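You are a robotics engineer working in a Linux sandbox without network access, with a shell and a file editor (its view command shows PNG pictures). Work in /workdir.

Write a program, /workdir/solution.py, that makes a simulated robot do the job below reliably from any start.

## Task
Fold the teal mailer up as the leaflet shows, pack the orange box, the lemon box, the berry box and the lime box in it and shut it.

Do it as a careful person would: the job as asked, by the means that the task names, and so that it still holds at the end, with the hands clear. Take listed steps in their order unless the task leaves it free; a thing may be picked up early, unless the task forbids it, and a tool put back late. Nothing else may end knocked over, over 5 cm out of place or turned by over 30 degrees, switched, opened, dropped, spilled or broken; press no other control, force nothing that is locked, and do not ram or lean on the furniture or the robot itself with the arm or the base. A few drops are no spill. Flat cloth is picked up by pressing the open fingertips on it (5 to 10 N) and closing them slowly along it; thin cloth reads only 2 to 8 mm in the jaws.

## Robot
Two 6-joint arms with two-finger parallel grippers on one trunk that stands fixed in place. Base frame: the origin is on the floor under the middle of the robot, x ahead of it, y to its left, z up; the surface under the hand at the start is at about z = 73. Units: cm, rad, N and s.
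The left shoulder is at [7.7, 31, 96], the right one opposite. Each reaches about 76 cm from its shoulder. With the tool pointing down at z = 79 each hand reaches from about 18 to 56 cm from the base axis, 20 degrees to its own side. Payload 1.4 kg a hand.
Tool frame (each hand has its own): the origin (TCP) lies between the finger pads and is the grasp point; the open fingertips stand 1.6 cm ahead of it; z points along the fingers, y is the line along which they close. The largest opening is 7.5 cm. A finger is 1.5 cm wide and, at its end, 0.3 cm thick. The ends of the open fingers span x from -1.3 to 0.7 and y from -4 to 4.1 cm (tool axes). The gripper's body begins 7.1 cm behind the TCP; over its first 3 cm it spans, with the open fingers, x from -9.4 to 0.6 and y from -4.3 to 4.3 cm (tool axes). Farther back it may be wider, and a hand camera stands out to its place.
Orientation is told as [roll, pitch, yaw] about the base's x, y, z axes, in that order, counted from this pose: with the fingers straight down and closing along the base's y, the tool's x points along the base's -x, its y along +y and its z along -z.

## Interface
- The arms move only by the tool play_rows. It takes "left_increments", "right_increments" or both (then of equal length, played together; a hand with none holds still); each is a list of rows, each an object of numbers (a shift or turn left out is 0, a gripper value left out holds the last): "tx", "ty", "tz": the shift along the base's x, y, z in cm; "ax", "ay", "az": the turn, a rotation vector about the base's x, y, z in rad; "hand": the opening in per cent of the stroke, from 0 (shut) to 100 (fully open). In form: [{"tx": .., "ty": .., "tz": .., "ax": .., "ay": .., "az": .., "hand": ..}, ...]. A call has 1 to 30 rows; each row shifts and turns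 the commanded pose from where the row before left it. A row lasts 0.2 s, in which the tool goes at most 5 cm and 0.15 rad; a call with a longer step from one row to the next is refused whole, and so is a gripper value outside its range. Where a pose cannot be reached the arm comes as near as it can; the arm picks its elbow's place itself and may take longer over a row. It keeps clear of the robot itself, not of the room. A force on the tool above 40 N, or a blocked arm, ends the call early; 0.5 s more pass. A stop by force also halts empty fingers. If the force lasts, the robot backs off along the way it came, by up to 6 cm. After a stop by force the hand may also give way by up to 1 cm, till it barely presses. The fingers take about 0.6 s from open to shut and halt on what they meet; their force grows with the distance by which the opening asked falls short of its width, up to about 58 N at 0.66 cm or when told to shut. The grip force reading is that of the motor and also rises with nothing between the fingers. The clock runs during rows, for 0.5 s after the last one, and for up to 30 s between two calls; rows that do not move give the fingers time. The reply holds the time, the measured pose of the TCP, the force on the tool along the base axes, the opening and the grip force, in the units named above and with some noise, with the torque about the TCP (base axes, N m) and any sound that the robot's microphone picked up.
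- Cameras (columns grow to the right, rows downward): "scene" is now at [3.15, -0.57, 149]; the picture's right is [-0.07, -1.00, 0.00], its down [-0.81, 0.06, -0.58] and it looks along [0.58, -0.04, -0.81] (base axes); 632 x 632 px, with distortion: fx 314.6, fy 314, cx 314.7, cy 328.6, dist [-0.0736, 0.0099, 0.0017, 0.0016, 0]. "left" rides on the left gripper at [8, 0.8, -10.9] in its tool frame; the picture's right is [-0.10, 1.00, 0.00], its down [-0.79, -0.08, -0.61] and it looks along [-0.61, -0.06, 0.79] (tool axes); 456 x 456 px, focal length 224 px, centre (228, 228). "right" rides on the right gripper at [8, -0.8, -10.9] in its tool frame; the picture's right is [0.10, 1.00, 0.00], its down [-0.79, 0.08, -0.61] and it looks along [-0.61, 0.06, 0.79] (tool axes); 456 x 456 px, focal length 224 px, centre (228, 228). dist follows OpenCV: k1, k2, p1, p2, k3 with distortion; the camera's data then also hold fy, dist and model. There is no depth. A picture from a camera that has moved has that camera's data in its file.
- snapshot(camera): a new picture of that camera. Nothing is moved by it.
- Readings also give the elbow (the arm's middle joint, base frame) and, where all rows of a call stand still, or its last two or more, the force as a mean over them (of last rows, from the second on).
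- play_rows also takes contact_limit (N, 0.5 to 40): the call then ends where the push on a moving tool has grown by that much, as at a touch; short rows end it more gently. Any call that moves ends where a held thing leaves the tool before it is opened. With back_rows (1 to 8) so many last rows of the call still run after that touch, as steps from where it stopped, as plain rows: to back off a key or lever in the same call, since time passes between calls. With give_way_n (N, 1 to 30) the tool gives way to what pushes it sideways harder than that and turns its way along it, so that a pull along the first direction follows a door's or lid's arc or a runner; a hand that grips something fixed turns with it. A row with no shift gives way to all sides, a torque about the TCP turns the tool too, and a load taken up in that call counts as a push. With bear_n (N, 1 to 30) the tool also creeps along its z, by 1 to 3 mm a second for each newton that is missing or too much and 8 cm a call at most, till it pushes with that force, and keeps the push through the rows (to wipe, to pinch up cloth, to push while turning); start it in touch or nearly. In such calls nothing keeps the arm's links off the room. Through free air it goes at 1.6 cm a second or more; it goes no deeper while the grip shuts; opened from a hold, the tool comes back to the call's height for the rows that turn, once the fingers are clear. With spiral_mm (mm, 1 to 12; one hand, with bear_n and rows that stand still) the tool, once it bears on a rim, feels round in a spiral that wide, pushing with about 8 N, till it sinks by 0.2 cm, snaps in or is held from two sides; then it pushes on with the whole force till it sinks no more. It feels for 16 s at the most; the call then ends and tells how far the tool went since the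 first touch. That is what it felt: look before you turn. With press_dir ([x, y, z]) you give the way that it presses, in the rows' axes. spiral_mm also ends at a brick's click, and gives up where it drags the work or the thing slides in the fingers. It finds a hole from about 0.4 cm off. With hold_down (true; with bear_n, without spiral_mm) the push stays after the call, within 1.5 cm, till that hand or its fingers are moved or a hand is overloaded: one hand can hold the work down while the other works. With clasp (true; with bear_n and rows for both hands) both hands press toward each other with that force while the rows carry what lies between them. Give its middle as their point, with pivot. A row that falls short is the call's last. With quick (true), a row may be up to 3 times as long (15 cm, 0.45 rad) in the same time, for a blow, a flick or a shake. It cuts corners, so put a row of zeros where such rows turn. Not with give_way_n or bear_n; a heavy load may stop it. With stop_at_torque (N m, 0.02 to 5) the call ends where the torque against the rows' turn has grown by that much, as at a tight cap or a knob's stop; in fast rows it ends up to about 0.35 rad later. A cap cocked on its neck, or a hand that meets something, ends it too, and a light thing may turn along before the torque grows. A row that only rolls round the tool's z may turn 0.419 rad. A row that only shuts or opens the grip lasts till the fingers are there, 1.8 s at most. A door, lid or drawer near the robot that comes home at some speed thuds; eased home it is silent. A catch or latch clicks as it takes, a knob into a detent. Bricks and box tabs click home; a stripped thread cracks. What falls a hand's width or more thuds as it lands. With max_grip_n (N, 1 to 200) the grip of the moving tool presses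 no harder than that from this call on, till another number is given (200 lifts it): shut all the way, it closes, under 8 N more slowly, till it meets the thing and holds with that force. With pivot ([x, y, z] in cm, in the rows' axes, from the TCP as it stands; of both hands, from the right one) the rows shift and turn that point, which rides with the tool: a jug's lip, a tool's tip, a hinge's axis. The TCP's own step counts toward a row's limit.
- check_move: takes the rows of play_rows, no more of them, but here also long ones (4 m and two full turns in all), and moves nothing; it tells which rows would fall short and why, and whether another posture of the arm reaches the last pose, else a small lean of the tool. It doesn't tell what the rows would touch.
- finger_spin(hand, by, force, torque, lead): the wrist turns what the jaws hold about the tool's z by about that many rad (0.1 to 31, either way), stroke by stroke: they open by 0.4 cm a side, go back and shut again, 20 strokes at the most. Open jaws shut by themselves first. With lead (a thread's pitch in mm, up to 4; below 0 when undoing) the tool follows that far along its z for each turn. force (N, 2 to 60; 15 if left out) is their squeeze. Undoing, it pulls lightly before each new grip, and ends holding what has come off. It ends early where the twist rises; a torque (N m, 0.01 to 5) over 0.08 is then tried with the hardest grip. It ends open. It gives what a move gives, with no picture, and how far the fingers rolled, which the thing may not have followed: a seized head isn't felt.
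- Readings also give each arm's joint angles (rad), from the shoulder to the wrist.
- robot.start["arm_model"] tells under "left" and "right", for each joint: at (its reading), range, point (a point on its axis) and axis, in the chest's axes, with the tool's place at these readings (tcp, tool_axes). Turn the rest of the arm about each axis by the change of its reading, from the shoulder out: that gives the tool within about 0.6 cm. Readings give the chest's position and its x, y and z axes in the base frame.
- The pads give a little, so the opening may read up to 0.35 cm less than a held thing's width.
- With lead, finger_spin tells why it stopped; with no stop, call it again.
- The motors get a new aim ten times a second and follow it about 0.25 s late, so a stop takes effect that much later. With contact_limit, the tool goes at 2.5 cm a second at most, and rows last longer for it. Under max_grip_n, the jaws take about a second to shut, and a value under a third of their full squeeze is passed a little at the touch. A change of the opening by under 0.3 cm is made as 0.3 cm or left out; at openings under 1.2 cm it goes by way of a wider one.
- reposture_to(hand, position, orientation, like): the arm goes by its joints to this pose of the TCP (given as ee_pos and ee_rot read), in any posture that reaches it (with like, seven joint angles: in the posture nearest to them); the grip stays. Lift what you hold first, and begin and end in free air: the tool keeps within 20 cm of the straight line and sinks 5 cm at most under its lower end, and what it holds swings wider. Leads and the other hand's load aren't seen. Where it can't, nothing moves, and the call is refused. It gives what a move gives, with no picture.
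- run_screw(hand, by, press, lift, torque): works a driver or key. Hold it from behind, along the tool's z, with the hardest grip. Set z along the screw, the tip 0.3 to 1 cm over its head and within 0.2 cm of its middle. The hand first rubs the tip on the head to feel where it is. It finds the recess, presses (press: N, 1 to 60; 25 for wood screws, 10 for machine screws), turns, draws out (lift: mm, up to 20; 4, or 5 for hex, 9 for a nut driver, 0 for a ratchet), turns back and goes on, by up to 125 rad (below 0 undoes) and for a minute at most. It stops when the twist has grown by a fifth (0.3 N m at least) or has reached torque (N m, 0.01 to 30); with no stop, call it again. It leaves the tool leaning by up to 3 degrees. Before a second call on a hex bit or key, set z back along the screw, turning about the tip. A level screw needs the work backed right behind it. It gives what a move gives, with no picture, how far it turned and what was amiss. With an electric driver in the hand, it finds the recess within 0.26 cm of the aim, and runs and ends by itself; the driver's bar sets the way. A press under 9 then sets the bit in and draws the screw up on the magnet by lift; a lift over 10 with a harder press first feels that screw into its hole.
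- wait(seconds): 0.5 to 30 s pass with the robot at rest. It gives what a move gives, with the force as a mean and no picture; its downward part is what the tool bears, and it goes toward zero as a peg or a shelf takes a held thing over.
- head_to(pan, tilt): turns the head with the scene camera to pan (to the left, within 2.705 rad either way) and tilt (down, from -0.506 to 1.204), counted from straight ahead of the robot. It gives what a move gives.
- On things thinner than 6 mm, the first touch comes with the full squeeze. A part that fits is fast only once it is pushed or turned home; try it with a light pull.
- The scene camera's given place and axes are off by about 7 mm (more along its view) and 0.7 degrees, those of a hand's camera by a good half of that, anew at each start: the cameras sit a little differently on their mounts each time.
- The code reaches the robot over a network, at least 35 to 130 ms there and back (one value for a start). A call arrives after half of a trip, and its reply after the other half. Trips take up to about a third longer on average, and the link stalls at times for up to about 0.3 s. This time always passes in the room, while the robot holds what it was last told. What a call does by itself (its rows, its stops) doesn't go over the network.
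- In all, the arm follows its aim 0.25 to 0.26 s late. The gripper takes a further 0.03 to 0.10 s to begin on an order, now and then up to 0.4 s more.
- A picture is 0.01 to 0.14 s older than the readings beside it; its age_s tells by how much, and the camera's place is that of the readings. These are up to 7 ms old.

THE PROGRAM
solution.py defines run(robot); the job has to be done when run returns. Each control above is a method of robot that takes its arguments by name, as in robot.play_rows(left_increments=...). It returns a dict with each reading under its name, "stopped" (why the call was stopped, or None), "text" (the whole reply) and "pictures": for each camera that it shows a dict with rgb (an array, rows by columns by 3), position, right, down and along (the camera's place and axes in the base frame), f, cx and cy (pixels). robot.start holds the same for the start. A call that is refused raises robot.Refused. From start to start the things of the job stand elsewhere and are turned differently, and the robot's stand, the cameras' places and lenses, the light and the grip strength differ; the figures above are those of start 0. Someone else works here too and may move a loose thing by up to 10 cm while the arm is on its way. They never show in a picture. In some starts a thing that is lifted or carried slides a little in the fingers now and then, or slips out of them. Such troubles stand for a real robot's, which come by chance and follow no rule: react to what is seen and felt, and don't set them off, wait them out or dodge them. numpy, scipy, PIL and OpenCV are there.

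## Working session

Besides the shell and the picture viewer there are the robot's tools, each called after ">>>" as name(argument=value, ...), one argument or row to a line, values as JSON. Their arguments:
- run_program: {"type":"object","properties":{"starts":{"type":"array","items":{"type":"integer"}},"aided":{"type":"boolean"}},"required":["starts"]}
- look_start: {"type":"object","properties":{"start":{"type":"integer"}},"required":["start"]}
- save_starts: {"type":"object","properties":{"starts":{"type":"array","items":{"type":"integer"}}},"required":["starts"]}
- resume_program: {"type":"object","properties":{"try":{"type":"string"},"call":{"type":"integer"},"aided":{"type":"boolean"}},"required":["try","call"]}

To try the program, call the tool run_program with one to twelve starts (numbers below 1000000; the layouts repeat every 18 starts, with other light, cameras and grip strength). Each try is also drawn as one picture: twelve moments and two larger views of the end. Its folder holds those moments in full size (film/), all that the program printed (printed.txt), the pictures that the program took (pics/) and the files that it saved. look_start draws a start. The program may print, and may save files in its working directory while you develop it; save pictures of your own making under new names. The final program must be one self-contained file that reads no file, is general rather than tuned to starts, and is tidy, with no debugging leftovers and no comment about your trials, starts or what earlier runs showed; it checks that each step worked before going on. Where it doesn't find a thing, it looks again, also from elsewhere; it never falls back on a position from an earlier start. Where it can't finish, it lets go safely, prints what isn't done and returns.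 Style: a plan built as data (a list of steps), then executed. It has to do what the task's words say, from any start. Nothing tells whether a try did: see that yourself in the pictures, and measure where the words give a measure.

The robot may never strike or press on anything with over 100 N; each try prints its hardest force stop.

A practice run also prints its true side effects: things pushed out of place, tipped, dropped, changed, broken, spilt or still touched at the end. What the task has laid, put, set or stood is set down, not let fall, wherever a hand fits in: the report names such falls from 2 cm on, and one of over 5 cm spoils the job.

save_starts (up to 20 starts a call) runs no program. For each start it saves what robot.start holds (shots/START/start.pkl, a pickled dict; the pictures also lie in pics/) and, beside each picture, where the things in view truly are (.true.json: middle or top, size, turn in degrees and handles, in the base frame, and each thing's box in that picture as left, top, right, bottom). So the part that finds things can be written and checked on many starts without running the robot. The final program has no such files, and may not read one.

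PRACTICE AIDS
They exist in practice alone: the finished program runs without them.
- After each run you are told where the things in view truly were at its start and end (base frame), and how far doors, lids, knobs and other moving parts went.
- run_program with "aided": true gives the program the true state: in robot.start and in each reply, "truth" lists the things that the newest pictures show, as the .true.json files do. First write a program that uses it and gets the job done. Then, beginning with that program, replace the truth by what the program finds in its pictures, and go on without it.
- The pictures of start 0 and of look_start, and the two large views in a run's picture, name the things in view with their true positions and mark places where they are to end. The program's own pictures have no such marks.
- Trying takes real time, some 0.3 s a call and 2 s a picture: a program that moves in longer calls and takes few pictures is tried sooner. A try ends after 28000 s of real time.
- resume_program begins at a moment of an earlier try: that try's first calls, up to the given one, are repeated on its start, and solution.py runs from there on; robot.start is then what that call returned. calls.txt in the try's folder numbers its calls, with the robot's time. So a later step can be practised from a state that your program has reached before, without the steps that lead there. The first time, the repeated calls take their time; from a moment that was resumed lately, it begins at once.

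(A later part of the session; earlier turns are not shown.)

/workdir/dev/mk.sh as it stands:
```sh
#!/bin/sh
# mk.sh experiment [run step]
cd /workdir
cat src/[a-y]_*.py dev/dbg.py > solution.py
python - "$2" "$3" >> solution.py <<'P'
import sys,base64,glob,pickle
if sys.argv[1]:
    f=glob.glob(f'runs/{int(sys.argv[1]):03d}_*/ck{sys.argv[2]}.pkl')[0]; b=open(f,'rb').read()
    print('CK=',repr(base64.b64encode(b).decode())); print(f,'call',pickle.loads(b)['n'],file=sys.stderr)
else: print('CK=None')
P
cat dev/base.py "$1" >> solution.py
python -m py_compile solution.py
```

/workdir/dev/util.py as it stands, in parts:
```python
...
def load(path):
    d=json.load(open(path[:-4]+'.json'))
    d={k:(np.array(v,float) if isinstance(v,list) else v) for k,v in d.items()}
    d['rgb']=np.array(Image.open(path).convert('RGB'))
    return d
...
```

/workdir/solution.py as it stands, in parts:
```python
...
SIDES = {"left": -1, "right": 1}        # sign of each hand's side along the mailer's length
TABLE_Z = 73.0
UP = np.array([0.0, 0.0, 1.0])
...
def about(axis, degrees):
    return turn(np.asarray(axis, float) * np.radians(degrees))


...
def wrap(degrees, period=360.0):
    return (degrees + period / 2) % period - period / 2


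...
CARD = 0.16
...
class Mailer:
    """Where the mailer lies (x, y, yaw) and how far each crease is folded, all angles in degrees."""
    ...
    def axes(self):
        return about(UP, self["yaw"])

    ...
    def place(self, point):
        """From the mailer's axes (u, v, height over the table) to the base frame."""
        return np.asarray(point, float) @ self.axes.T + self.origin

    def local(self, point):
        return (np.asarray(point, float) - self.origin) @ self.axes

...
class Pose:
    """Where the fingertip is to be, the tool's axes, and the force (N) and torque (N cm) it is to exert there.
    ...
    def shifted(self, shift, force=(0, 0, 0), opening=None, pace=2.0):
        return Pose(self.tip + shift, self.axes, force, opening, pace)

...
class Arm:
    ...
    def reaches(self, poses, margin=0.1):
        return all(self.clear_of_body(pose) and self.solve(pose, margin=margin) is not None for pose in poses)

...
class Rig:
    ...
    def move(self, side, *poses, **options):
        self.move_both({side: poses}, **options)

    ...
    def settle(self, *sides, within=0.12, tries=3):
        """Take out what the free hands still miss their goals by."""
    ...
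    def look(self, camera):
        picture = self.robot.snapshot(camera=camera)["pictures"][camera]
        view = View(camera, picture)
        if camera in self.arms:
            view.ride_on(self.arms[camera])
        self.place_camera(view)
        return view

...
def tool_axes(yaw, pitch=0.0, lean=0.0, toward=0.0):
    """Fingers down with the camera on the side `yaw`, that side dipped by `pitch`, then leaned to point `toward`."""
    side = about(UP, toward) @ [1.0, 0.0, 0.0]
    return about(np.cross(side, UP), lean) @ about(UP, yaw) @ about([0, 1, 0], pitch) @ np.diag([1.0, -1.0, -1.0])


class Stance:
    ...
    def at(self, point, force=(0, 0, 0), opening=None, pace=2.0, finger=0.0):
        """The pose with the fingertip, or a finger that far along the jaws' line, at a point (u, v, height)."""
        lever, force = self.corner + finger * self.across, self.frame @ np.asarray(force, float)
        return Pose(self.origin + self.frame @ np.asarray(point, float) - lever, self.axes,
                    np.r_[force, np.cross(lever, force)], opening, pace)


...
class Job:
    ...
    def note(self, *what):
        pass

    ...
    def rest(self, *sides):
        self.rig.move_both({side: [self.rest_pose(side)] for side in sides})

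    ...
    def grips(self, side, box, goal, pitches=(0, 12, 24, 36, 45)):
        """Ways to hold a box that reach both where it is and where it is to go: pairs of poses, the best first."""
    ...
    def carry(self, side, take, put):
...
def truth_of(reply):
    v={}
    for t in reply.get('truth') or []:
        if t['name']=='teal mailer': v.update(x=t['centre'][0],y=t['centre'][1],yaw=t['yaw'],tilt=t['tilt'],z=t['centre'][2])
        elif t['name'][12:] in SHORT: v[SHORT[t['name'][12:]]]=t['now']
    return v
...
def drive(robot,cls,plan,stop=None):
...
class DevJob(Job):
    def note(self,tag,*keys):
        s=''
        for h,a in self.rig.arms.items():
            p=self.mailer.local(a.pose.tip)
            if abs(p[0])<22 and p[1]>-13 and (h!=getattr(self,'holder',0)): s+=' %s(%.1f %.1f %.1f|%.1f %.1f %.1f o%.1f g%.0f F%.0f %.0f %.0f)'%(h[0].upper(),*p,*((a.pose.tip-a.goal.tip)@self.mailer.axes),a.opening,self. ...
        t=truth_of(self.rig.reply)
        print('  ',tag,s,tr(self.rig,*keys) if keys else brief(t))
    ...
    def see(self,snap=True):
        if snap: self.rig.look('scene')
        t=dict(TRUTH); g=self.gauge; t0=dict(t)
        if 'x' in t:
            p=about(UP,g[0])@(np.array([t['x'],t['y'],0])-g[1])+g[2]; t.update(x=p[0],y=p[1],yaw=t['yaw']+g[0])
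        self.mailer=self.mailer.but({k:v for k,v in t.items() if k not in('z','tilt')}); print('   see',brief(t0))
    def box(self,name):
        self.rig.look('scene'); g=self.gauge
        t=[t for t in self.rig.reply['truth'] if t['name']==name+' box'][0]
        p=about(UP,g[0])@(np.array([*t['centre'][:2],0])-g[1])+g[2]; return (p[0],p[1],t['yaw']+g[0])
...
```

```bash
cd /workdir; for f in dbg base x1 x4 x5 x6 x7; do echo "#### $f"; cat dev/$f.py; done; grep -n "KEYS\|keys" runs/047*/solution.py | tail -5
```

```text
#### dbg


import pickle, time
LOG=[]; TRUTH={}
SHORT={'front wall':'front','back wall':'back','lid':'lid','tuck flap':'tuck'}
for _s in SIDES:
    SHORT.update({f'{_s} front ear':f'{_s} front ear',f'{_s} back ear':f'{_s} back ear',f'{_s} outer wall':f'{_s} outer',f'{_s} wall top':f'{_s} rim',f'{_s} inner wall':f'{_s} inner',f'{_s} lid wing':f'{_s} wing'})
def truth_of(reply):
    v={}
    for t in reply.get('truth') or []:
        if t['name']=='teal mailer': v.update(x=t['centre'][0],y=t['centre'][1],yaw=t['yaw'],tilt=t['tilt'],z=t['centre'][2])
        elif t['name'][12:] in SHORT: v[SHORT[t['name'][12:]]]=t['now']
    return v
def brief(v):
    ab=lambda k:''.join(w[0] for w in k.split()) if ' ' in k else k
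    return ' '.join(f'{ab(k)}={x:g}' for k,x in v.items() if abs(x)>=2 and k!='z' or k=='y')
def show(rig,m,tag,sides=('left','right')):
    s=f"{tag} t{rig.reply['time_s']:.0f}"
    for h in sides:
        a=rig.arms[h]
        s+=f" {h[0].upper()}{np.round(m.local(a.pose.tip),2)} e{np.round((a.pose.tip-a.goal.tip)@m.axes,1)} F{np.round(np.array(rig.reply[h+'_contact_force'])@m.axes).astype(int)}"
    snd=[str(v) for k,v in rig.reply.items() if 'sound' in k or 'hear' in k]
    print(s,'|',brief(truth_of(rig.reply)),*snd)
def why(rig):
    t=rig.reply['text']; i=t.find('out of reach'); return t[i:i+160].split('\n')[0] if i>=0 else str(rig.reply['stopped'])
def tr(rig,*keys):
    t=truth_of(rig.reply); return ' '.join('%g'%t.get(k,np.nan) for k in keys)
class Counting:
    def __init__(s,robot,n): s.robot,s.n,s.start,s.Refused=robot,n,robot.start,robot.Refused
    def __getattr__(s,k):
        f=getattr(s.robot,k)
        def g(**kw):
            s.n+=1; r=f(**kw)
            TRUTH.update(truth_of(r))
            if k=='play_rows':
                LOG.append((s.n,kw,r)); del LOG[:-3]
                if r['stopped']:
                    for n,a,b in LOG[-1:]:
                        for h in SIDES:
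                            if h+'_increments' in a:
                                R=a[h+'_increments']; print('   dbg',n,h,len(R),[[round(x[c],1) for c in('tx','ty','tz')] for x in R[:4]],b[h+'_ee_pos'],b[h+'_contact_force'],b[h+'_opening'],b[h+'_gripper_force'],'other',b[OTHER[h]+'_contact_force'],r['stopped'][:70])
            for key,v in r.items():
                if ('sound' in key or 'hear' in key or 'micro' in key) and v: print('   SOUND',key,v)
            return r
        return g
import io,base64
import sys
def flat(o):
    if type(o).__name__ in('Job','DevJob','Rig','Arm','Chain','Mailer','Pose','Stance','Box','Table'): return ('@',type(o).__name__,{k:flat(v) for k,v in o.__dict__.items() if k not in('robot','reply','views')})
    if isinstance(o,dict): return {k:flat(v) for k,v in o.items()}
    if isinstance(o,list): return [flat(v) for v in o]
    return o
def unflat(o):
    if isinstance(o,tuple) and len(o)==3 and isinstance(o[0],str) and o[0]=='@':
        x=object.__new__(globals()[o[1]]); x.__dict__.update({k:unflat(v) for k,v in o[2].items()}); return x
    if isinstance(o,dict): return {k:unflat(v) for k,v in o.items()}
    if isinstance(o,list): return [unflat(v) for v in o]
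    return o
def drive(robot,cls,plan,stop=None):
    ck=pickle.loads(base64.b64decode(CK)) if CK else None
    robot=Counting(robot,ck['n'] if ck else 0)
    if ck: job=unflat(ck['job']); job.rig.robot=robot; job.rig.reply=robot.start; job.rig.__dict__.setdefault('clicks',0); first=ck['k']
    else: job=cls(robot); first=0
    for k,step in list(enumerate(plan))[first:stop]:
        pickle.dump(dict(n=robot.n,k=k,job=flat(job)),open(f'ck{k}.pkl','wb'))
        print(f"[{k} c{robot.n}]",*step[:3],end=' ' if step[0] in('pinch','see','rest','hold','withdraw') else '\n')
        try: getattr(job,step[0])(*step[1:])
        except Trouble as e:
            print('TROUBLE',str(e)[:60],why(job.rig)[:150]); break
    else:
        k=len(plan[:stop]); pickle.dump(dict(n=robot.n,k=k,job=flat(job)),open(f'ck{k}.pkl','wb')); print(f'[{k} call {robot.n}] end')
    return job
#### base
class DevJob(Job):
    def note(self,tag,*keys):
        s=''
        for h,a in self.rig.arms.items():
            p=self.mailer.local(a.pose.tip)
            if abs(p[0])<22 and p[1]>-13 and (h!=getattr(self,'holder',0)): s+=' %s(%.1f %.1f %.1f|%.1f %.1f %.1f o%.1f g%.0f F%.0f %.0f %.0f)'%(h[0].upper(),*p,*((a.pose.tip-a.goal.tip)@self.mailer.axes),a.opening,self.rig.reply[h+'_gripper_force'],*(np.array(self.rig.reply[h+'_contact_force'])@self.mailer.axes))
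        t=truth_of(self.rig.reply)
        print('  ',tag,s,tr(self.rig,*keys) if keys else brief(t))
    def survey(self):
        rig=self.rig; self.rest(*SIDES)
        sv=rig.look('scene'); m,sc=find_blank(sv); views=[sv]
        for h in SIDES:
            for u,v,z,*st in ((0,0,17,-90,0,0,0),(5,12,12,-90,0,10,0),(3,2,10,0,0,0,0),(10,0,12,30,20,0,0),(6,-3,11,-120,0,25,180)):
                p=Stance(m,h,*st).at([u,v,z],opening=STROKE,pace=None)
                if rig.arms[h].solve(p) is None: print('skip',h,u,v); continue
                rig.move(h,p); views.append(rig.look(h))
            self.rest(h)
        m,mi=calibrate(rig,views,m); self.mailer=m; rig.look('scene'); t=truth_of(rig.reply)
        print('cal',[(len(k),round(float(np.median(abs(k))),2)) for k in mi],brief(m.values)[:60],'truth',brief(t))
        self.gauge=(m['yaw']-t['yaw'],np.array([t['x'],t['y'],0]),np.array([m['x'],m['y'],0]))
    def see(self,snap=True):
        if snap: self.rig.look('scene')
        t=dict(TRUTH); g=self.gauge; t0=dict(t)
        if 'x' in t:
            p=about(UP,g[0])@(np.array([t['x'],t['y'],0])-g[1])+g[2]; t.update(x=p[0],y=p[1],yaw=t['yaw']+g[0])
        self.mailer=self.mailer.but({k:v for k,v in t.items() if k not in('z','tilt')}); print('   see',brief(t0))
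    def box(self,name):
        self.rig.look('scene'); g=self.gauge
        t=[t for t in self.rig.reply['truth'] if t['name']==name+' box'][0]
        p=about(UP,g[0])@(np.array([*t['centre'][:2],0])-g[1])+g[2]; return (p[0],p[1],t['yaw']+g[0])
    def park(self,name,goal):
        b=self.box(name); side='left' if b[1]>0 else 'right'
        self.carry(side,*self.grips(side,b,goal)[0]); self.rest(side); print('  ',np.round(self.box(name),1))
    def hold(self,side,*a,**k):
        self.holder=side; Job.hold(self,side,*a,**k)
    def withdraw(self,side):
        self.holder=0; Job.withdraw(self,side)
    def go(self,side,panel,keys,note=True,k=0.0,show=()):
        for a,b in zip(keys,keys[1:]):
            self.rig.move(side,*self.arc(side,panel,[a,b],k))
            if note: self.note('%d'%b[0],*show)
    def pause(self,s): self.rig.take(self.rig.robot.wait(seconds=s))
    def peek(self,*cams):
        t={}
        for c in cams or ('scene',): self.rig.look(c); t.update(truth_of(self.rig.reply))
        print('   peek',brief(t))
    def set(self,d): self.mailer=self.mailer.but(d)
#### x1
def wedge(self):
    rig,m=self.rig,self.mailer
    st=Stance(m,'right',-90,0,55,180)
    rig.move('right',st.at([14.5,14.5,6],opening=0,pace=None),st.at([13.5,14.5,1.0]),max_grip_n=200)
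    rig.settle('right')
    rig.move('right',st.at([13.5,14.5,0.25],-1*UP,pace=.4),st.at([11,14.5,0.25],-1*UP,pace=.6),st.at([8.6,14.5,0.4],pace=.6))
    self.go('right','back',[(0,8.6,14.5,0,-90,0,55,180),(15,8.3,14.5,0,-90,0,58,180),(50,8.3,14,0,-90,0,60,180),(80,8.3,13.5,.1,-90,-5,55,180),(100,8.3,13,.1,-90,-5,50,180),(125,8.3,13,0,-90,0,45,180)],0,.15)
    self.pause(6)
    self.go('right','back',[(125,8.3,13,0,-90,0,45,180),(90,8.3,13,.2,-90,-5,50,180),(62,8.3,13,.7,-90,-10,58,180)],0); self.note('back')
def stage2(self):
    K=[(60,8.3,13,.8,-90,-10,58,180),(62,5,11,1.2,-90,-14,60,180),(90,5,11,.4,-90,-5,55,180),(125,5,11,.2,-90,0,45,180),(151,5,11,.1,-90,10,35,180)]
    self.go('right','back',K,0,.15); self.pause(10); self.note('top')
    self.go('right','back',K[:1:-1]+[(70,5,11,.6,-90,-5,50,180)],0)
    g=self.rig.arms['right'].goal
    self.rig.move('right',g.shifted(self.mailer.axes@[9,0,5])); self.note('out')
def front(self):
    rig,m=self.rig,self.mailer
    st=Stance(m,'right',0,35,25,90)
    rig.move('right',st.at([5.5,-11.5,6],opening=0,pace=None),st.at([5.5,-11,.55])); rig.settle('right')
    rig.move('right',st.at([5.5,-9.1,.55],pace=.5)); self.note('in')
    K=[(20,5.5,-9.05,.9,0,35,25,90),(45,5.5,-8.5,.5,0,35,25,90),(65,5.5,-8.4,.35,0,35,25,90),(90,5.5,-8.4,.35,0,35,20,90),(130,5.5,-8.7,.3,0,35,15,90),(152,5.5,-8.8,.2,0,35,15,90)]
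    self.go('right','front',K,1,.15); self.pause(10); self.note('top'); self.go('right','front',K[:2:-1]+[(70,5.5,-8.4,.35,0,35,20,90)],0)
    self.rig.move('right',self.rig.arms['right'].goal.shifted(7*UP)); self.note('out')
DevJob.wedge=wedge; DevJob.stage2=stage2; DevJob.front=front
PLAN=[()]*3+[('ramp','right','front',(3,-4.89),-90,5.0),('ramp','right','right wing',(7.46,15.8),0,4.12),('rest','right'),('see',),
 ('hold','left',(6,-3),(0,38,33,90),0,15),('wedge',),('withdraw','left'),('see',),('hold','left',(17.3,0),(0,38,0,90),STROKE,22),('stage2',),('withdraw','left'),('rest','right'),('see',),
 ('hold','left',(6,1.5),(0,35,12,90),0,15),('front',),('withdraw','left'),('rest','right'),('see',)]
def run(robot): drive(robot,DevJob,PLAN)
#### x4
KB=[(-26,11.6,6.0,.5,187,-31,8,-90),(0,11.6,6.0,.4,187,-31,8,-90),(25,11.6,6.0,.4,187,-31,-8,-90),(60,11.6,6.0,.3,187,-29,-27,-90),(90,11.6,5.95,.3,187,-27,-31,-90),(134,11.6,5.75,.4,187,-24,-31,-90)]
KF=[(-26,11.6,-6.0,.5,187,-24,22,90),(0,11.6,-6.0,.4,187,-24,22,90),(25,11.6,-6.0,.4,187,-24,18,90),(60,11.6,-6.0,.3,187,-24,10,90),(90,11.6,-5.95,.3,187,-24,5,90),(134,11.6,-5.75,.4,187,-24,0,90)]
def ear(self,side,which):
    rig=self.rig; self.mailer=m=self.mailer.but({which:88}); K=KB if which=='back' else KF; panel=f'{side} {which} ear'
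    p,_=outside(m.but({panel:K[0][0]}),side,panel,*K[0][1:4]); st=Stance(m,side,*K[0][4:])
    rig.move(side,st.at(p+[5,0,6],opening=0,pace=None),st.at(p+[2,0,1]),st.at(p,pace=1)); rig.settle(side); self.note('in',panel,which)
    self.go(side,panel,K[:2],0,.045); self.go(side,panel,K[1:],1,.045,(panel,which)); rig.wait(6)
    B=[K[5],(90,*K[5][1:4],*K[4][4:]),(66,*K[5][1:4],*K[4][4:])]
    self.go(side,panel,B,1,0,(panel,which))
    g=rig.arms[side].goal; rig.move(side,g.shifted(st.frame@[3,0,2]),g.shifted(st.frame@[6,0,7])); self.note('out',panel,which)
DevJob.ear=ear
PLAN=[()]*21
for s in ('right',):
    PLAN+=[('hold',OTHER[s],(17.3,0),(0,38,0,90),STROKE,22),('ear',s,'back'),('ear',s,'front'),('withdraw',OTHER[s]),('rest',s),('see',)]
def run(robot): drive(robot,DevJob,PLAN)
#### x5
# outer, fold, along the inner, clear, pitch, lean, gap of the second finger to the wall
KS=[(3,22,1.9,.5,0,50,None),(20,32,2.1,.35,0,50,None),(50,42,2.6,.25,8,54,None),(78,55,3.0,.15,22,52,None),(93,72,3.3,.1,34,36,.6),(92,95,3.3,.1,38,18,.1),(90,125,3.5,.1,38,3,0),(90,150,3.9,.05,38,0,0),(90,162,3.9,0,38,0,0)]
def side_pose(m,side,key,v=-1.0):
    outer,fold,along,clear,pitch,lean,room=key
    mm=m.but({f'{side} outer':outer,f'{side} rim':fold/2,f'{side} inner':fold/2})
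    p,n=outside(mm,side,f'{side} inner',13.76+along,v,clear); p[2]=max(p[2],.3)
    op=0 if room is None else (SIDE_U+.1+room-p[0])/np.cos(np.radians(lean))
    return mm,Stance(m,side,-90,pitch,lean,180).at(p,n*min(.9,.3+outer/120),op,.7,-op/2),op
def roll(self,side):
    rig,m=self.rig,self.mailer
    st=Stance(m,side,-90,0,50,180)
    rig.move(side,st.at([21.5,-1,6],opening=0,pace=None),st.at([20.5,-1,1.0]),max_grip_n=10); rig.settle(side)
    rig.move(side,st.at([20,-1,.3],-.5*UP,pace=.4),st.at([17,-1,.3],-.5*UP,pace=.6))
    P=(f'{side} outer',f'{side} rim',f'{side} inner',f'{side} front ear',f'{side} back ear','front','back')
    K=np.array([[-9 if x is None else x for x in k] for k in KS],float)
    for a,b in zip(K,K[1:]):
        poses=[]
        for t in np.linspace(0,1,6)[1:]:
            k=list(a+t*(b-a)); k[-1]=None if b[-1]<0 else (b[-1] if a[-1]<0 else k[-1])
            poses.append(side_pose(m,side,k)[1])
        rig.move(side,*poses); b[1]>90 and self.note('%d/%d'%tuple(b[:2]),*P)
def squeeze(self,side):
    rig=self.rig; arm=rig.arms[side]
    P=(f'{side} outer',f'{side} rim',f'{side} inner',f'{side} front ear',f'{side} back ear','front','back')
    g=arm.goal; p=self.mailer.local(arm.pose.tip); p[0]=8.05*SIDES[side]; g.tip=self.mailer.place(p)
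    for grip,down in ((22,-3),(6,9)):
        rig.move(side,*[g.shifted(0,-down*UP,opening=0)]*6,max_grip_n=grip); self.note('squeezed %d %d'%(grip,down),*P)
    rig.move(side,g.shifted(0,opening=0),*[g.shifted(0,opening=2.5)]*3); self.note('open',*P)
    rig.move(side,g.shifted(-7*g.axes[:,2])); rig.look(side)
def press(self,side):
    rig=self.rig; st=Stance(self.mailer,side,0,0); p=np.array([7.75,0,5.25])
    P=(f'{side} outer',f'{side} rim',f'{side} inner',f'{side} front ear',f'{side} back ear','front','back')
    rig.move(side,st.at(p+4*UP,opening=0,pace=None),st.at(p+UP)); rig.settle(side)
    rig.move(side,st.at(p,-2*UP,pace=.4),*[st.at(p,-10*UP)]*3); rig.look(side); self.note('pressed',*P)
    rig.move(side,st.at(p),st.at(p+4*UP)); self.rest(side)
DevJob.roll=roll; DevJob.squeeze=squeeze; DevJob.press=press
def tow(self,side,x):
    rig=self.rig; goal=self.mailer.but({'x':x,'y':0,'yaw':-90})
    a,b=(Stance(m,side,-90,30).at([8.05,-1,2.6]) for m in (self.mailer,goal))
    rig.move(side,a.shifted(-7*a.axes[:,2],opening=3.5,pace=None),a); rig.settle(side)
    rig.move(side,*[a.shifted(0,opening=0)]*6,b.shifted(0,pace=.7),max_grip_n=15); rig.settle(side)
    rig.move(side,*[b.shifted(0,opening=3)]*3,b.shifted(-7*b.axes[:,2])); self.rest(side); self.see()
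DevJob.tow=tow
#### x6
exec_=None
def pushwall(self,side,which):
    rig,m=self.rig,self.mailer
    u,v,*st=(6,-8.6,0,35,20,90) if which=='front' else (5.5,8.9,-90,-18,55,180)
    K=[(a,u,v,.3,*st) for a in (60,75,85,93)]
    p,_=outside(m.but({which:60}),side,which,u,v,.3); S=Stance(m,side,*st); top=S.at(p).shifted(-7*S.axes[:,2],opening=0,pace=None)
    rig.move(side,top,S.at(p)); rig.settle(side)
    self.go(side,which,K,0,.15); self.peek(); rig.wait(3); self.note('top',which)
    self.go(side,which,K[::-1],0); rig.move(side,top.shifted(0)); self.rest(side); self.see()
DevJob.pushwall=pushwall
def riding(mailer,ref,panel,pose):
    (r0,s0),(r1,s1)=ref.frames()[panel],mailer.frames()[panel]; R=r1@r0.T
    return Pose(R@(pose.tip-s0)+s1,R@pose.axes,pose.force,pose.opening,pose.pace)
def wing_pose(m,side,angle,opening=0,back=0,pitch=45,d=2.1,z=10.6):
    ref=m.but({'back':90,'lid':0,f'{side} wing':0}); st=Stance(ref,side,0,pitch)
    p=st.at([LID_U+d,HALF_V,z]); p=p.shifted(-back*p.axes[:,2],opening=opening)
    return riding(m.but({f'{side} wing':angle}),ref,f'{side} wing',p)
def unbend(self,side):
    rig,m=self.rig,self.mailer; w=m[f'{side} wing']; P=(f'{side} wing','back','lid')
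    W=lambda a,b,**k: wing_pose(m.but({'back':b}),side,a,pitch=40,**k)
    p=W(w,m['back'],opening=4,back=6); p.pace=None
    rig.move(side,p,W(w,m['back'],opening=4)); rig.settle(side); self.peek()
    rig.move(side,*[W(w,m['back'])]*6,max_grip_n=8); self.note('held',*P)
    rig.move(side,W(0,85),W(-20,91)); rig.wait(4); self.peek()
    rig.move(side,W(0,88),*[W(0,88,opening=3)]*3,W(0,88,opening=3,back=6)); self.rest(side); self.see()
DevJob.unbend=unbend
#### x7
def grip_pose(place, half_turn, pitch, lean=0):
    x, y, yaw = place
    axes = tool_axes(yaw + half_turn, pitch, lean, yaw + half_turn + 90)
    corner = np.array([x, y, TABLE_Z + 0.5]) + about(UP, yaw + half_turn)[:, 0] * 0.6
    return Pose(corner - 0.55 * min(pitch / 10, 1) * axes[:, 0], axes)
def stow(self,name,u,push=None):
    rig=self.rig
    for attempt in range(2):
        b=self.box(name); side='left' if b[1]>0 else 'right'; arm=rig.arms[side]; m=self.mailer
        goal=(*m.place([u,.35,0])[:2],m['yaw']-90); put=grip_pose(goal,0,37).shifted(CARD*UP)
        takes=[t for t in (grip_pose(b,h,37) for h in (0,180)) if arm.reaches([t,t.shifted(7*UP)])]
        if takes: break
        self.carry(side,*self.grips(side,b,(44,-24*SIDES[side],180))[0]); self.rest(side)
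    take=takes[0]
    rig.move(side, take.shifted(7 * UP, opening=5.6, pace=None), take.shifted(2.5 * UP)); rig.settle(side)
    rig.move(side, take.shifted(0, pace=1.0), *[take.shifted(0, opening=0)] * 6, max_grip_n=15)
    rig.move(side, take.shifted(8 * UP), put.shifted(m.axes@[24*SIDES[side]-u,-1.5,7.5], pace=None), put.shifted(m.axes@[0,-1.5,7],pace=3), holding=True); rig.look(side)
    rig.move(side, put.shifted(5*UP-.4*m.axes[:,1]), put.shifted(2.3*UP), holding=True); rig.settle(side); self.note('over','x','y','yaw')
    rig.move(side, put.shifted(0,-UP,pace=.5)); self.note('down','x','y','yaw')
    rig.move(side, *[put.shifted(0,opening=3.8)]*3, put.shifted(3*UP))
    if push is not None:
        s=np.sign(push); pusher=lambda x,z,**k: put.shifted(m.axes@[x-u,.3,z],**k)
        rig.move(side, pusher(u,2.5,opening=0), pusher(u-s*2.6,2.5), pusher(u-s*2.6,2.5), pusher(u-s*2.6,0.1,pace=1), pusher(push-s*2.0,0.1,pace=.6)); rig.settle(side); self.note('pushed','x','y','yaw')
        rig.move(side, pusher(push-s*2.6,.3), pusher(push-s*2.6,3))
    g=arm.goal; rig.move(side,g.shifted(4*UP-2*m.axes[:,1])); rig.look(side); self.boxes(); self.rest(side); self.see()
def boxes(self):
    t=truth_of(self.rig.reply); m=Mailer({k:TRUTH[k] for k in('x','y','yaw')})
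    print('   ',[(b['name'][:4],*np.round(m.local(b['centre']),1).tolist(),round(wrap(b['yaw']-m['yaw']-90,180))) for b in self.rig.reply['truth'] if b['name'].endswith(' box') and abs(m.local(b['centre'])[0])<9])
DevJob.stow=stow; DevJob.boxes=boxes
849:    t=truth_of(rig.reply); return ' '.join('%g'%t.get(k,np.nan) for k in keys)
897:    def note(self,tag,*keys):
903:        print('  ',tag,s,tr(self.rig,*keys) if keys else brief(t))
933:    def go(self,side,panel,keys,note=True,k=0.0,show=()):
934:        for a,b in zip(keys,keys[1:]):
```

```bash
cd /workdir; for f in off k crop util; do echo "#### $f"; cat dev/$f.py; done; tail -20 runs/047*/solution.py; ls runs/063*/film
```

```text
#### off
import pickle,sys
exec(''.join(open(f'/workdir/{f}').read() for f in ('src/a_geom.py','src/b_vision.py','src/c_robot.py','src/d_cal.py','src/e_job.py','dev/dbg.py')))
START=pickle.load(open('/workdir/shots/0/start.pkl','rb'))
ARMS={h:Arm(START,h) for h in SIDES}
from scipy.spatial import cKDTree
def _box(x0,x1,y0,y1,s0,s1,h=0.6):
    g=lambda a,b:np.linspace(a,b,max(2,int((b-a)/h)+1))
    P=np.stack(np.meshgrid(g(x0,x1),g(y0,y1),g(s0,s1),indexing='ij'),-1)
    k=np.zeros(P.shape[:3],bool); k[[0,-1]]=k[:,[0,-1]]=k[:,:,[0,-1]]=True
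    return P[k]
def _finger():
    P=[]
    for s in np.arange(0,8.71,0.3):
        w=np.interp(s,[0,5.1,6.2,6.9],[1.1,4.6,6.6,9.9]); t=np.interp(s,[0,2,3.5,5,7,8.7],[.25,.55,1.0,1.7,2.7,2.9])
        for x in np.linspace(0.55-w,0.55,int(w/.35)+2): P+=[(x,0,s),(x,t,s)]
        for y in np.arange(.3,t,.35): P+=[(.55,y,s),(.55-w,y,s)]
    return np.array(P)
FING=_finger()
_a=np.linspace(0,2*np.pi,20,endpoint=False)
PARTS={'body':_box(-9.4,.6,-4.5,4.5,8.7,11.5),'motor':np.array([(-4.4+3*np.cos(a),3*np.sin(a),s) for a in _a for s in np.arange(11.5,19,1)]),
 'cam':np.vstack([_box(6.5,9.8,-2,2,11,14.2),_box(-1,7,-.4,.4,12.3,13)])}
_sph=unit(np.random.default_rng(0).normal(size=(80,3)))
def cloud(h,pose,op,near=None):
    f=lambda P:pose.tip+(P*[1,1,-1])@pose.axes.T
    C={k:f(v) for k,v in PARTS.items()}
    F=np.vstack([FING+[0,op/2,0],FING*[1,-1,1]-[0,op/2,0]])
    C['tip']=f(F[F[:,2]<1.6]); C['fing']=f(F[F[:,2]>=1.6])
    q=ARMS[h].solve(pose,near,margin=0.0)
    if q is not None:
        p=ARMS[h].chain.links(q)[2]
        C['wrist']=np.vstack([c+3.8*_sph for c in (p[3],p[4],p[5],(p[3]+p[4])/2,(p[4]+p[5])/2)])
        C['arm']=np.vstack([p[k]+t*(p[k+1]-p[k])+3.5*_sph[:40] for k in (1,2) for t in np.linspace(0,1,8)])
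    return C,q
def pdist(P,name,fr):
    rot,sh=fr[name]; L=(P-sh)@rot; O=PANELS[name][3][:,:2]; A,B=O,np.roll(O,-1,0); d=B-A
    t=np.clip(((L[:,None,:2]-A)*d).sum(-1)/(d*d).sum(-1),0,1); e=np.linalg.norm(L[:,None,:2]-A-t[...,None]*d,axis=-1).min(1)
    c=((A[:,1]>L[:,1:2])!=(B[:,1]>L[:,1:2]))&(L[:,:1]<A[:,0]+(L[:,1:2]-A[:,1])*d[:,0]/(d[:,1]+1e-12))
    return np.hypot(np.where(c.sum(1)%2==1,0,e),L[:,2])
def check(m,hands,tag='',lim=0.6,quiet=False):
    "hands: side -> (pose, opening)"
    fr=m.frames(); out=[]; Cs={}
    for h,(pose,op) in hands.items():
        C,q=cloud(h,pose,op); Cs[h]=C
        if q is None: out.append(f'{h[0]}:UNREACH')
        else:
            lo,hi=ARMS[h].chain.limits.T; lo=lo.copy(); lo[2]=.35; mg=np.degrees(np.minimum(q-lo,hi-q))
            if mg.min()<8: out.append(f'{h[0]}:j{mg.argmin()}={mg.min():.0f}')
        for k,P in C.items():
            z=P[:,2].min()-TABLE_Z
            if k not in('tip','fing') and z<2 or k=='fing' and z<0.3: out.append(f'{h[0]}.{k}-table {z:.1f}')
            if k in('wrist','motor','body','cam'):
                d=np.hypot(np.maximum(P[:,0]-16,0),np.maximum(np.abs(P[:,2]-89)-1.5,0)).min()
                if d<3: out.append(f'{h[0]}.{k}-plate {d:.1f}')
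            if k=='tip': continue
            for n in PANELS:
                d=pdist(P,n,fr).min()
                if d<lim: out.append(f"{h[0]}.{k}-{''.join(w[0] for w in n.split()) if ' ' in n else n} {d:.1f}")
    if len(Cs)==2:
        d=cKDTree(np.vstack(list(Cs['left'].values()))).query(np.vstack(list(Cs['right'].values())))[0].min()
        if d<4: out.append(f'HANDS {d:.1f}')
    if not quiet: print(tag,'; '.join(out) or 'ok')
    return Cs,out
def draw(scenes,path='/tmp/g.png',sc=7):
    rows=[]
    for m,hands in scenes:
        Cs,_=check(m,hands,quiet=True); row=[]
        for ia,ib,ca,cb in((0,2,0,12),(1,2,0,12),(0,1,0,0)):
            im=np.full((46*sc if 0 else 40*sc,56*sc,3),255,np.uint8)
            px=lambda P:np.round(np.c_[(m.local(P)[:,ia]-ca+28)*sc,(20-m.local(P)[:,ib]+cb)*sc]).astype(np.int32)
            for h,C in Cs.items():
                for k,P in C.items():
                    if k!='arm':
                        for p in px(P): cv2.circle(im,tuple(map(int,p)),0,(200,0,0) if h=='left' else (0,0,200),-1)
            for O in m.outlines().values(): cv2.polylines(im,[px(O)],True,(0,130,0),1)
            row.append(im)
        rows.append(np.hstack(row))
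    cv2.imwrite(path,np.vstack(rows)[...,::-1])
def hp(m,h,p,yaw=0,pitch=0,lean=0,toward=90,op=0,finger=0):
    return Stance(m,h,yaw,pitch,lean,toward).at(p,finger=finger),op
import json,glob
from PIL import Image
def loadpic(path):
    d=json.load(open(path[:-4]+'.json')); d['rgb']=np.array(Image.open(path).convert('RGB')); return d
def loadview(path,start,arms,near=None):
    cam=path[:-4].split('_')[-1]; pic=loadpic(path); v=View(cam,pic)
    if cam!='scene':
        p0=start['pictures'][cam]; v0=View(cam,p0); a=arms[cam]
        t,R=a.chain.pose(np.array(start[f'{cam}_joint angles'])[JOINTS])
        Rm=R.T@v0.axes; pm=R.T@(v0.position-t)
        Rt=v.axes@Rm.T; a.joints,miss=a.chain.solve(v.position-Rt@pm,Rt,MIDDLE); a.lead=np.zeros(6); v.ride_on(a)
    return v
def overlay(v,m,sc=1):
    im=cv2.resize(v.rgb,None,fx=sc,fy=sc,interpolation=cv2.INTER_CUBIC)
    for O in m.outlines().values():
        D=np.vstack([np.linspace(a,b,8) for a,b in zip(O,np.roll(O,-1,0))])
        if ((D-v.position)@v.axes[:,2]).min()>1: cv2.polylines(im,[np.round(((v.project(D)+.5)*sc-.5)*16).astype(np.int32)],True,(255,0,0),1,cv2.LINE_AA,4)
    return im
class Fake:
    def __init__(s,start): s.start=start
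#### k
exec(open('/workdir/dev/off.py').read())
m=Mailer(dict(x=38.5,y=0,yaw=-90,back=85,front=84)).but({'right wing':22})
def sweep(m,side,panel,K,other=None,op=0):
    for k in K:
        mm=m.but({panel:k[0]}); p,_=outside(mm,side,panel,*k[1:4])
        H={side:(Stance(mm,side,*k[4:]).at(p),op)}
        if other: H[OTHER[side]]=other
        check(mm,H,f'{k[0]} {p.round(1)}',lim=.3)
def score(mm,side,pose,op,panel,skip=(),wings=(0,25)):
    C,q=cloud(side,pose,op)
    if q is None: return -9,'reach'
    lo,hi=ARMS[side].chain.limits.T; lo=lo.copy(); lo[2]=.35
    S={'joint':np.degrees(np.minimum(q-lo,hi-q)).min()/5}
    P=np.vstack([C[k][::3] for k in('body','cam','motor')]+[C['fing'][::4]]); 
    S['table']=min(C[k][:,2].min() for k in('body','cam','motor','wrist'))-TABLE_Z-.5
    W=np.vstack([C[k] for k in('wrist','motor','body','cam')]); S['plate']=np.hypot(np.maximum(W[:,0]-16,0),np.maximum(np.abs(W[:,2]-89)-1.5,0)).min()-2
    fr=mm.frames()
    for n in PANELS:
        if n not in skip and n!=panel and n!='floor' and not n.startswith(OTHER[side]) and not(n.split()[-1] in('outer','rim','inner') and mm[side+' outer']==0): S[n]=pdist(P,n,fr).min()
    k=min(S,key=S.get); return S[k],k
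#### crop
import sys
from PIL import Image
# crop.py x0 y0 x1 y1 scale cols files...
x0,y0,x1,y1=map(int,sys.argv[1:5]); sc=float(sys.argv[5]); cols=int(sys.argv[6]); fs=sys.argv[7:]
w,h=int((x1-x0)*sc),int((y1-y0)*sc)
out=Image.new('RGB',(w*cols,h*((len(fs)+cols-1)//cols)))
for i,f in enumerate(fs): out.paste(Image.open(f).convert('RGB').crop((x0,y0,x1,y1)).resize((w,h),Image.BICUBIC),(i%cols*w,i//cols*h))
out.save('/tmp/g.png')
#### util
import json, numpy as np, cv2
from PIL import Image
def load(path):
    d=json.load(open(path[:-4]+'.json'))
    d={k:(np.array(v,float) if isinstance(v,list) else v) for k,v in d.items()}
    d['rgb']=np.array(Image.open(path).convert('RGB'))
    return d
def proj(pic,P):
    R=np.array([pic['right'],pic['down'],pic['along']]); q=(np.asarray(P,float)-pic['position'])@R.T
    x=q[...,0]/q[...,2]; y=q[...,1]/q[...,2]
    if 'dist' in pic:
        k1,k2,p1,p2,k3=pic['dist']; r2=x*x+y*y; g=1+k1*r2+k2*r2*r2+k3*r2**3
        x,y=x*g+2*p1*x*y+p2*(r2+2*x*x), y*g+p1*(r2+2*y*y)+2*p2*x*y
    return np.stack([pic['f']*x+pic['cx'],pic.get('fy',pic['f'])*y+pic['cy']],-1)
def rect(pic,c,yaw,u=(-21,21),v=(-13,27),res=0.05,z=73.2):
    U,V=np.meshgrid(np.arange(u[0],u[1],res),np.arange(v[1],v[0],-res))
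    a=np.radians(yaw)
    P=np.stack([c[0]+U*np.cos(a)-V*np.sin(a),c[1]+U*np.sin(a)+V*np.cos(a),U*0+z],-1)
    p=proj(pic,P).astype(np.float32)
    return cv2.remap(pic['rgb'],p[...,0],p[...,1],cv2.INTER_CUBIC)
    def peek(self,*cams):
        t={}
        for c in cams or ('scene',): self.rig.look(c); t.update(truth_of(self.rig.reply))
        print('   peek',brief(t))
    def set(self,d): self.mailer=self.mailer.but(d)
KB=[(-22,11.6,5.9,.5,187,-31,8,-90),(0,11.6,5.9,.4,187,-31,8,-90),(25,11.6,6.2,.4,187,-31,-8,-90),(60,11.6,6.5,.3,187,-29,-27,-90),(90,11.6,6.4,.3,187,-27,-31,-90),(134,11.6,5.7,.4,187,-24,-31,-90)]
KF=[(-22,11.6,-5.9,.5,187,-24,22,90),(0,11.6,-5.9,.4,187,-24,22,90),(25,11.6,-6.2,.4,187,-24,18,90),(60,11.6,-6.5,.3,187,-24,10,90),(90,11.6,-6.4,.3,187,-24,5,90),(134,11.6,-5.7,.4,187,-24,0,90)]
def ear(self,side,which):
    rig,m=self.rig,self.mailer; K=KB if which=='back' else KF; panel=f'{side} {which} ear'
    p,_=outside(m.but({panel:K[0][0]}),side,panel,*K[0][1:4]); st=Stance(m,side,*K[0][4:]); p[2]=max(p[2],.8)
    rig.move(side,st.at(p+[5,0,6],opening=0,pace=None),st.at(p+[2,0,1]),st.at(p,pace=1)); rig.settle(side); self.note('in',panel,which)
    self.go(side,panel,K[:2],0,.045); self.go(side,panel,K[1:],1,.045,(panel,which)); rig.wait(6)
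    B=[K[5],(90,*K[5][1:4],*K[4][4:]),(60,*K[5][1:4],*K[4][4:])]
    self.go(side,panel,B,0)
    g=rig.arms[side].goal; rig.move(side,g.shifted(st.frame@[3,0,2]),g.shifted(st.frame@[6,0,7])); self.note('out',panel,which)
DevJob.ear=ear
PLAN=[()]*21+[('set',{'front':83.7})]
for s in ('right','left'):
    PLAN+=[('hold',OTHER[s],(17.3,0),(0,38,0,90),STROKE,22),('ear',s,'back'),('ear',s,'front'),('withdraw',OTHER[s]),('rest',s),('see',)]
def run(robot): drive(robot,DevJob,PLAN)
00_690s.png
01_690s.png
02_690s.png
03_718s.png
04_718s.png
05_750s.png
06_750s.png
07_750s.png
08_782s.png
09_782s.png
10_810s.png
11_810s.png
```

View /workdir/start0/pics/000_scene.png

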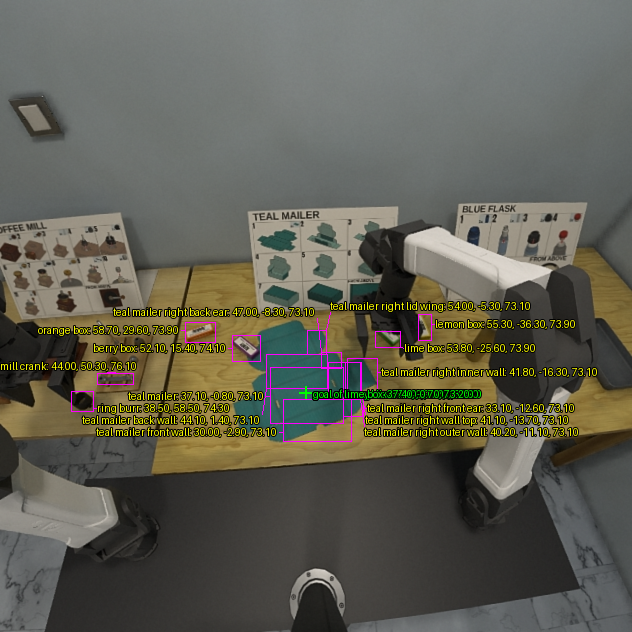

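```bash
cd /workdir; ls runs/063*/ runs/063*/pics | head -70; python -c "
import json
d=json.load(open('shots/0/pics/000_scene.true.json'))
for t in (d if isinstance(d,list) else d.get('things',d)): print({k:v for k,v in t.items()})
" | cut -c1-260
```

```text
runs/063_start5/:
calls.txt
ck58.pkl
ck59.pkl
ck60.pkl
ck61.pkl
ck62.pkl
film
film.png
pics
printed.txt
solution.py

runs/063_start5/pics:
429_scene.json
429_scene.png
430_scene.json
430_scene.png
436_left.json
436_left.png
445_left.json
445_left.png
447_scene.json
447_scene.png
448_scene.json
448_scene.png
455_right.json
455_right.png
468_right.json
468_right.png
470_scene.json
470_scene.png
471_scene.json
471_scene.png
478_left.json
478_left.png
491_left.json
491_left.png
493_scene.json
493_scene.png
494_scene.json
494_scene.png
501_right.json
501_right.png
509_right.json
509_right.png
511_scene.json
511_scene.png
{'name': 'teal mailer', 'centre': [37.1, -0.8, 73.1], 'size': [16.5, 9.8, 0.2], 'yaw': -73.0, 'tilt': 0, 'foot_top_z': [73.0, 73.2], 'box': [270, 367, 343, 423]}
{'name': 'orange box', 'centre': [58.7, 29.6, 73.9], 'size': [8.2, 3.2, 1.8], 'yaw': -70.0, 'tilt': 0, 'foot_top_z': [73.0, 74.8], 'box': [185, 322, 215, 342]}
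{'name': 'teal mailer inside', 'top': [37.4, -0.7, 73.2], 'size': [12.6, 7.2], 'yaw': -73.0}
{'name': 'lemon box', 'centre': [55.3, -36.3, 73.9], 'size': [8.2, 3.2, 1.8], 'yaw': -177.0, 'tilt': 0, 'foot_top_z': [73.0, 74.8], 'box': [418, 314, 431, 340]}
{'name': 'berry box', 'centre': [52.1, 15.4, 74.1], 'size': [8.2, 3.2, 1.8], 'yaw': 45.0, 'tilt': 2, 'foot_top_z': [73.0, 75.1], 'box': [232, 335, 260, 361]}
{'name': 'lime box', 'centre': [53.8, -25.6, 73.9], 'size': [8.2, 3.2, 1.8], 'yaw': -147.0, 'tilt': 0, 'foot_top_z': [73.0, 74.8], 'box': [375, 331, 400, 347]}
{'name': 'teal mailer right front ear', 'centre': [33.1, -12.6, 73.1], 'handles': [[34.0, -14.0, 73.1]], 'moves': 'turns', 'axis': [-0.96, -0.29, 0.0], 'pivot': [32.3, -10.7, 73.1], 'now': -0.0, 'shut_open': [90.0, 0.0], 'box': [343, 395, 363, 416]}
{'name': 'teal mailer right inner wall', 'centre': [41.8, -16.3, 73.1], 'handles': [[42.3, -17.9, 73.1]], 'moves': 'turns', 'axis': [-0.96, -0.29, 0.0], 'pivot': [41.1, -13.9, 73.1], 'now': -0.0, 'shut_open': [90.0, 0.0], 'box': [347, 358, 377, 391]}
{'name': 'teal mailer right wall top', 'centre': [41.1, -13.7, 73.1], 'moves': 'turns', 'axis': [-0.96, -0.29, 0.0], 'pivot': [41.0, -13.5, 73.1], 'now': -0.0, 'shut_open': [90.0, 0.0], 'box': [345, 362, 361, 391]}
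{'name': 'teal mailer right outer wall', 'centre': [40.2, -11.1, 73.1], 'moves': 'turns', 'axis': [-0.96, -0.29, 0.0], 'pivot': [39.5, -8.7, 73.1], 'now': -0.0, 'shut_open': [90.0, 0.0], 'box': [328, 362, 360, 399]}
{'name': 'teal mailer right back ear', 'centre': [47.0, -8.3, 73.1], 'handles': [[47.1, -10.0, 73.1]], 'moves': 'turns', 'axis': [-0.96, -0.29, 0.0], 'pivot': [46.6, -6.3, 73.1], 'now': 0.0, 'shut_open': [90.0, 0.0], 'box': [321, 352, 341, 368]}
{'name': 'teal mailer front wall', 'centre': [30.0, -2.9, 73.1], 'moves': 'turns', 'axis': [-0.29, 0.96, 0.0], 'pivot': [32.4, -2.2, 73.1], 'now': -0.0, 'shut_open': [90.0, 0.0], 'box': [283, 399, 351, 441]}
{'name': 'teal mailer back wall', 'centre': [44.1, 1.4, 73.1], 'moves': 'turns', 'axis': [0.29, -0.96, 0.0], 'pivot': [41.7, 0.7, 73.1], 'now': -0.0, 'shut_open': [90.0, 0.0], 'box': [266, 354, 327, 388]}
{'name': 'mill crank', 'centre': [44.0, 50.3, 76.1], 'size': [9.4, 2.1, 2.3], 'yaw': -90.0, 'tilt': 0, 'foot_top_z': [75.0, 77.3], 'box': [97, 373, 133, 384]}
{'name': 'teal mailer right lid wing', 'centre': [54.0, -5.3, 73.1], 'handles': [[55.4, -6.5, 73.1]], 'moves': 'turns', 'axis': [-0.96, -0.29, 0.0], 'pivot': [53.2, -3.6, 73.1], 'now': 0.0, 'shut_open': [90.0, 0.0], 'box': [307, 330, 326, 354]}
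{'name': 'ring burr', 'centre': [38.5, 58.5, 74.3], 'size': [5.5, 4.2, 2.7], 'yaw': -120.0, 'tilt': 0, 'foot_top_z': [73.0, 75.7], 'box': [71, 391, 93, 411]}
```

```bash
cd /workdir; cat > dev/x8.py <<'E'
def box_grip(edge_point, axes, pitch, offset):
    hand = axes @ tool_axes(0, pitch)
    corner = edge_point + axes @ (np.array([0.4, 0, 0.8]) + offset)
    return Pose(corner - 0.55 * min(pitch / 10, 1) * hand[:, 0], hand)
def grip_pose(place, half_turn, pitch, lean=0):
    x, y, yaw = place
    return box_grip(np.array([x, y, TABLE_Z]), about(UP, yaw + half_turn), pitch, np.zeros(3))
def stow(self,name,u,enter,tilt=0,drop=0):
    rig=self.rig
    for attempt in range(2):
        b=self.box(name); side='left' if b[1]>0 else 'right'; arm=rig.arms[side]; m=self.mailer
        s=np.sign(u); axes=m.axes@about([0,1,0],-s*tilt)@about(UP,-90)
        put=box_grip(m.place([u-s*1.6,.3,CARD+drop]),axes,37,np.array([0,s*1.6,0]))
        takes=[t for t in (grip_pose(b,h,37) for h in (0,180)) if arm.reaches([t,t.shifted(7*UP)])]
        if takes: break
        self.carry(side,*self.grips(side,b,(44,-24*SIDES[side],180))[0]); self.rest(side)
    take=takes[0]; at=lambda du,dv,dz,**k: put.shifted(m.axes@[du,dv,dz],**k)
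    rig.move(side, take.shifted(7 * UP, opening=5.6, pace=None), take.shifted(2.5 * UP)); rig.settle(side)
    rig.move(side, take.shifted(0, pace=1.0)); rig.settle(side); rig.move(side, *[take.shifted(0, opening=0)] * 6, max_grip_n=15)
    rig.move(side, take.shifted(3 * UP), at(22*SIDES[side]-u,-1.5,4, pace=None), at(16*SIDES[side]-u,-1.5,6.2-drop), at(enter-u,-1,6.2-drop,pace=3), holding=True); rig.look(side)
    rig.move(side, at(enter-u,0,5.5-drop), at(enter-u,0,2.3-drop), holding=True); rig.settle(side); self.note('over','x','y','yaw')
    rig.move(side, at(enter-u,0,1-drop,pace=.5), at(0,0,1-drop,pace=.4)); rig.settle(side); self.note('slid','x','y','yaw')
    rig.move(side, at(0,0,0,pace=.4)); self.note('down','x','y','yaw')
    rig.move(side, *[at(0,0,0,opening=3.7)]*3, at(-.25*s*tilt/7,0,2.5,pace=1), at(-.25*s*tilt/7,-2,7))
    rig.look(side); self.boxes(); self.rest(side); self.see()
def boxes(self):
    t=truth_of(self.rig.reply); m=Mailer({k:TRUTH[k] for k in('x','y','yaw')})
    print('   ',[(b['name'][:4],*np.round(m.local(b['centre']),1).tolist(),round(wrap(b['yaw']-m['yaw']-90,180))) for b in self.rig.reply['truth'] if b['name'].endswith(' box') and abs(m.local(b['centre'])[0])<9])
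DevJob.stow=stow; DevJob.boxes=boxes
PLAN=[()]*58+[('stow','orange',-5.4,-4.6,13),('stow','lemon',5.4,4.6,13),('stow','berry',-2.15,-1.0,0,1.0),('stow','lime',1.6,1.6,0,0.2)]
def run(robot): drive(robot,DevJob,PLAN)
E
sh dev/mk.sh dev/x8.py 61 58; tail -4 runs/063*/solution.py; ls runs | tail -4
```

```text
    print('   ',[(b['name'][:4],*np.round(m.local(b['centre']),1).tolist(),round(wrap(b['yaw']-m['yaw']-90,180))) for b in self.rig.reply['truth'] if b['name'].endswith(' box') and abs(m.local(b['centre'])[0])<9])
DevJob.stow=stow; DevJob.boxes=boxes
PLAN=[()]*58+[('stow','orange',-3.1,-5.6),('stow','lemon',3.1,5.6),('stow','berry',-1.7,-2.25),('stow','lime',1.7)]
def run(robot): drive(robot,DevJob,PLAN)
060_start5
061_start5
062_start5
063_start5runs/061_start5/ck58.pkl call 363
```

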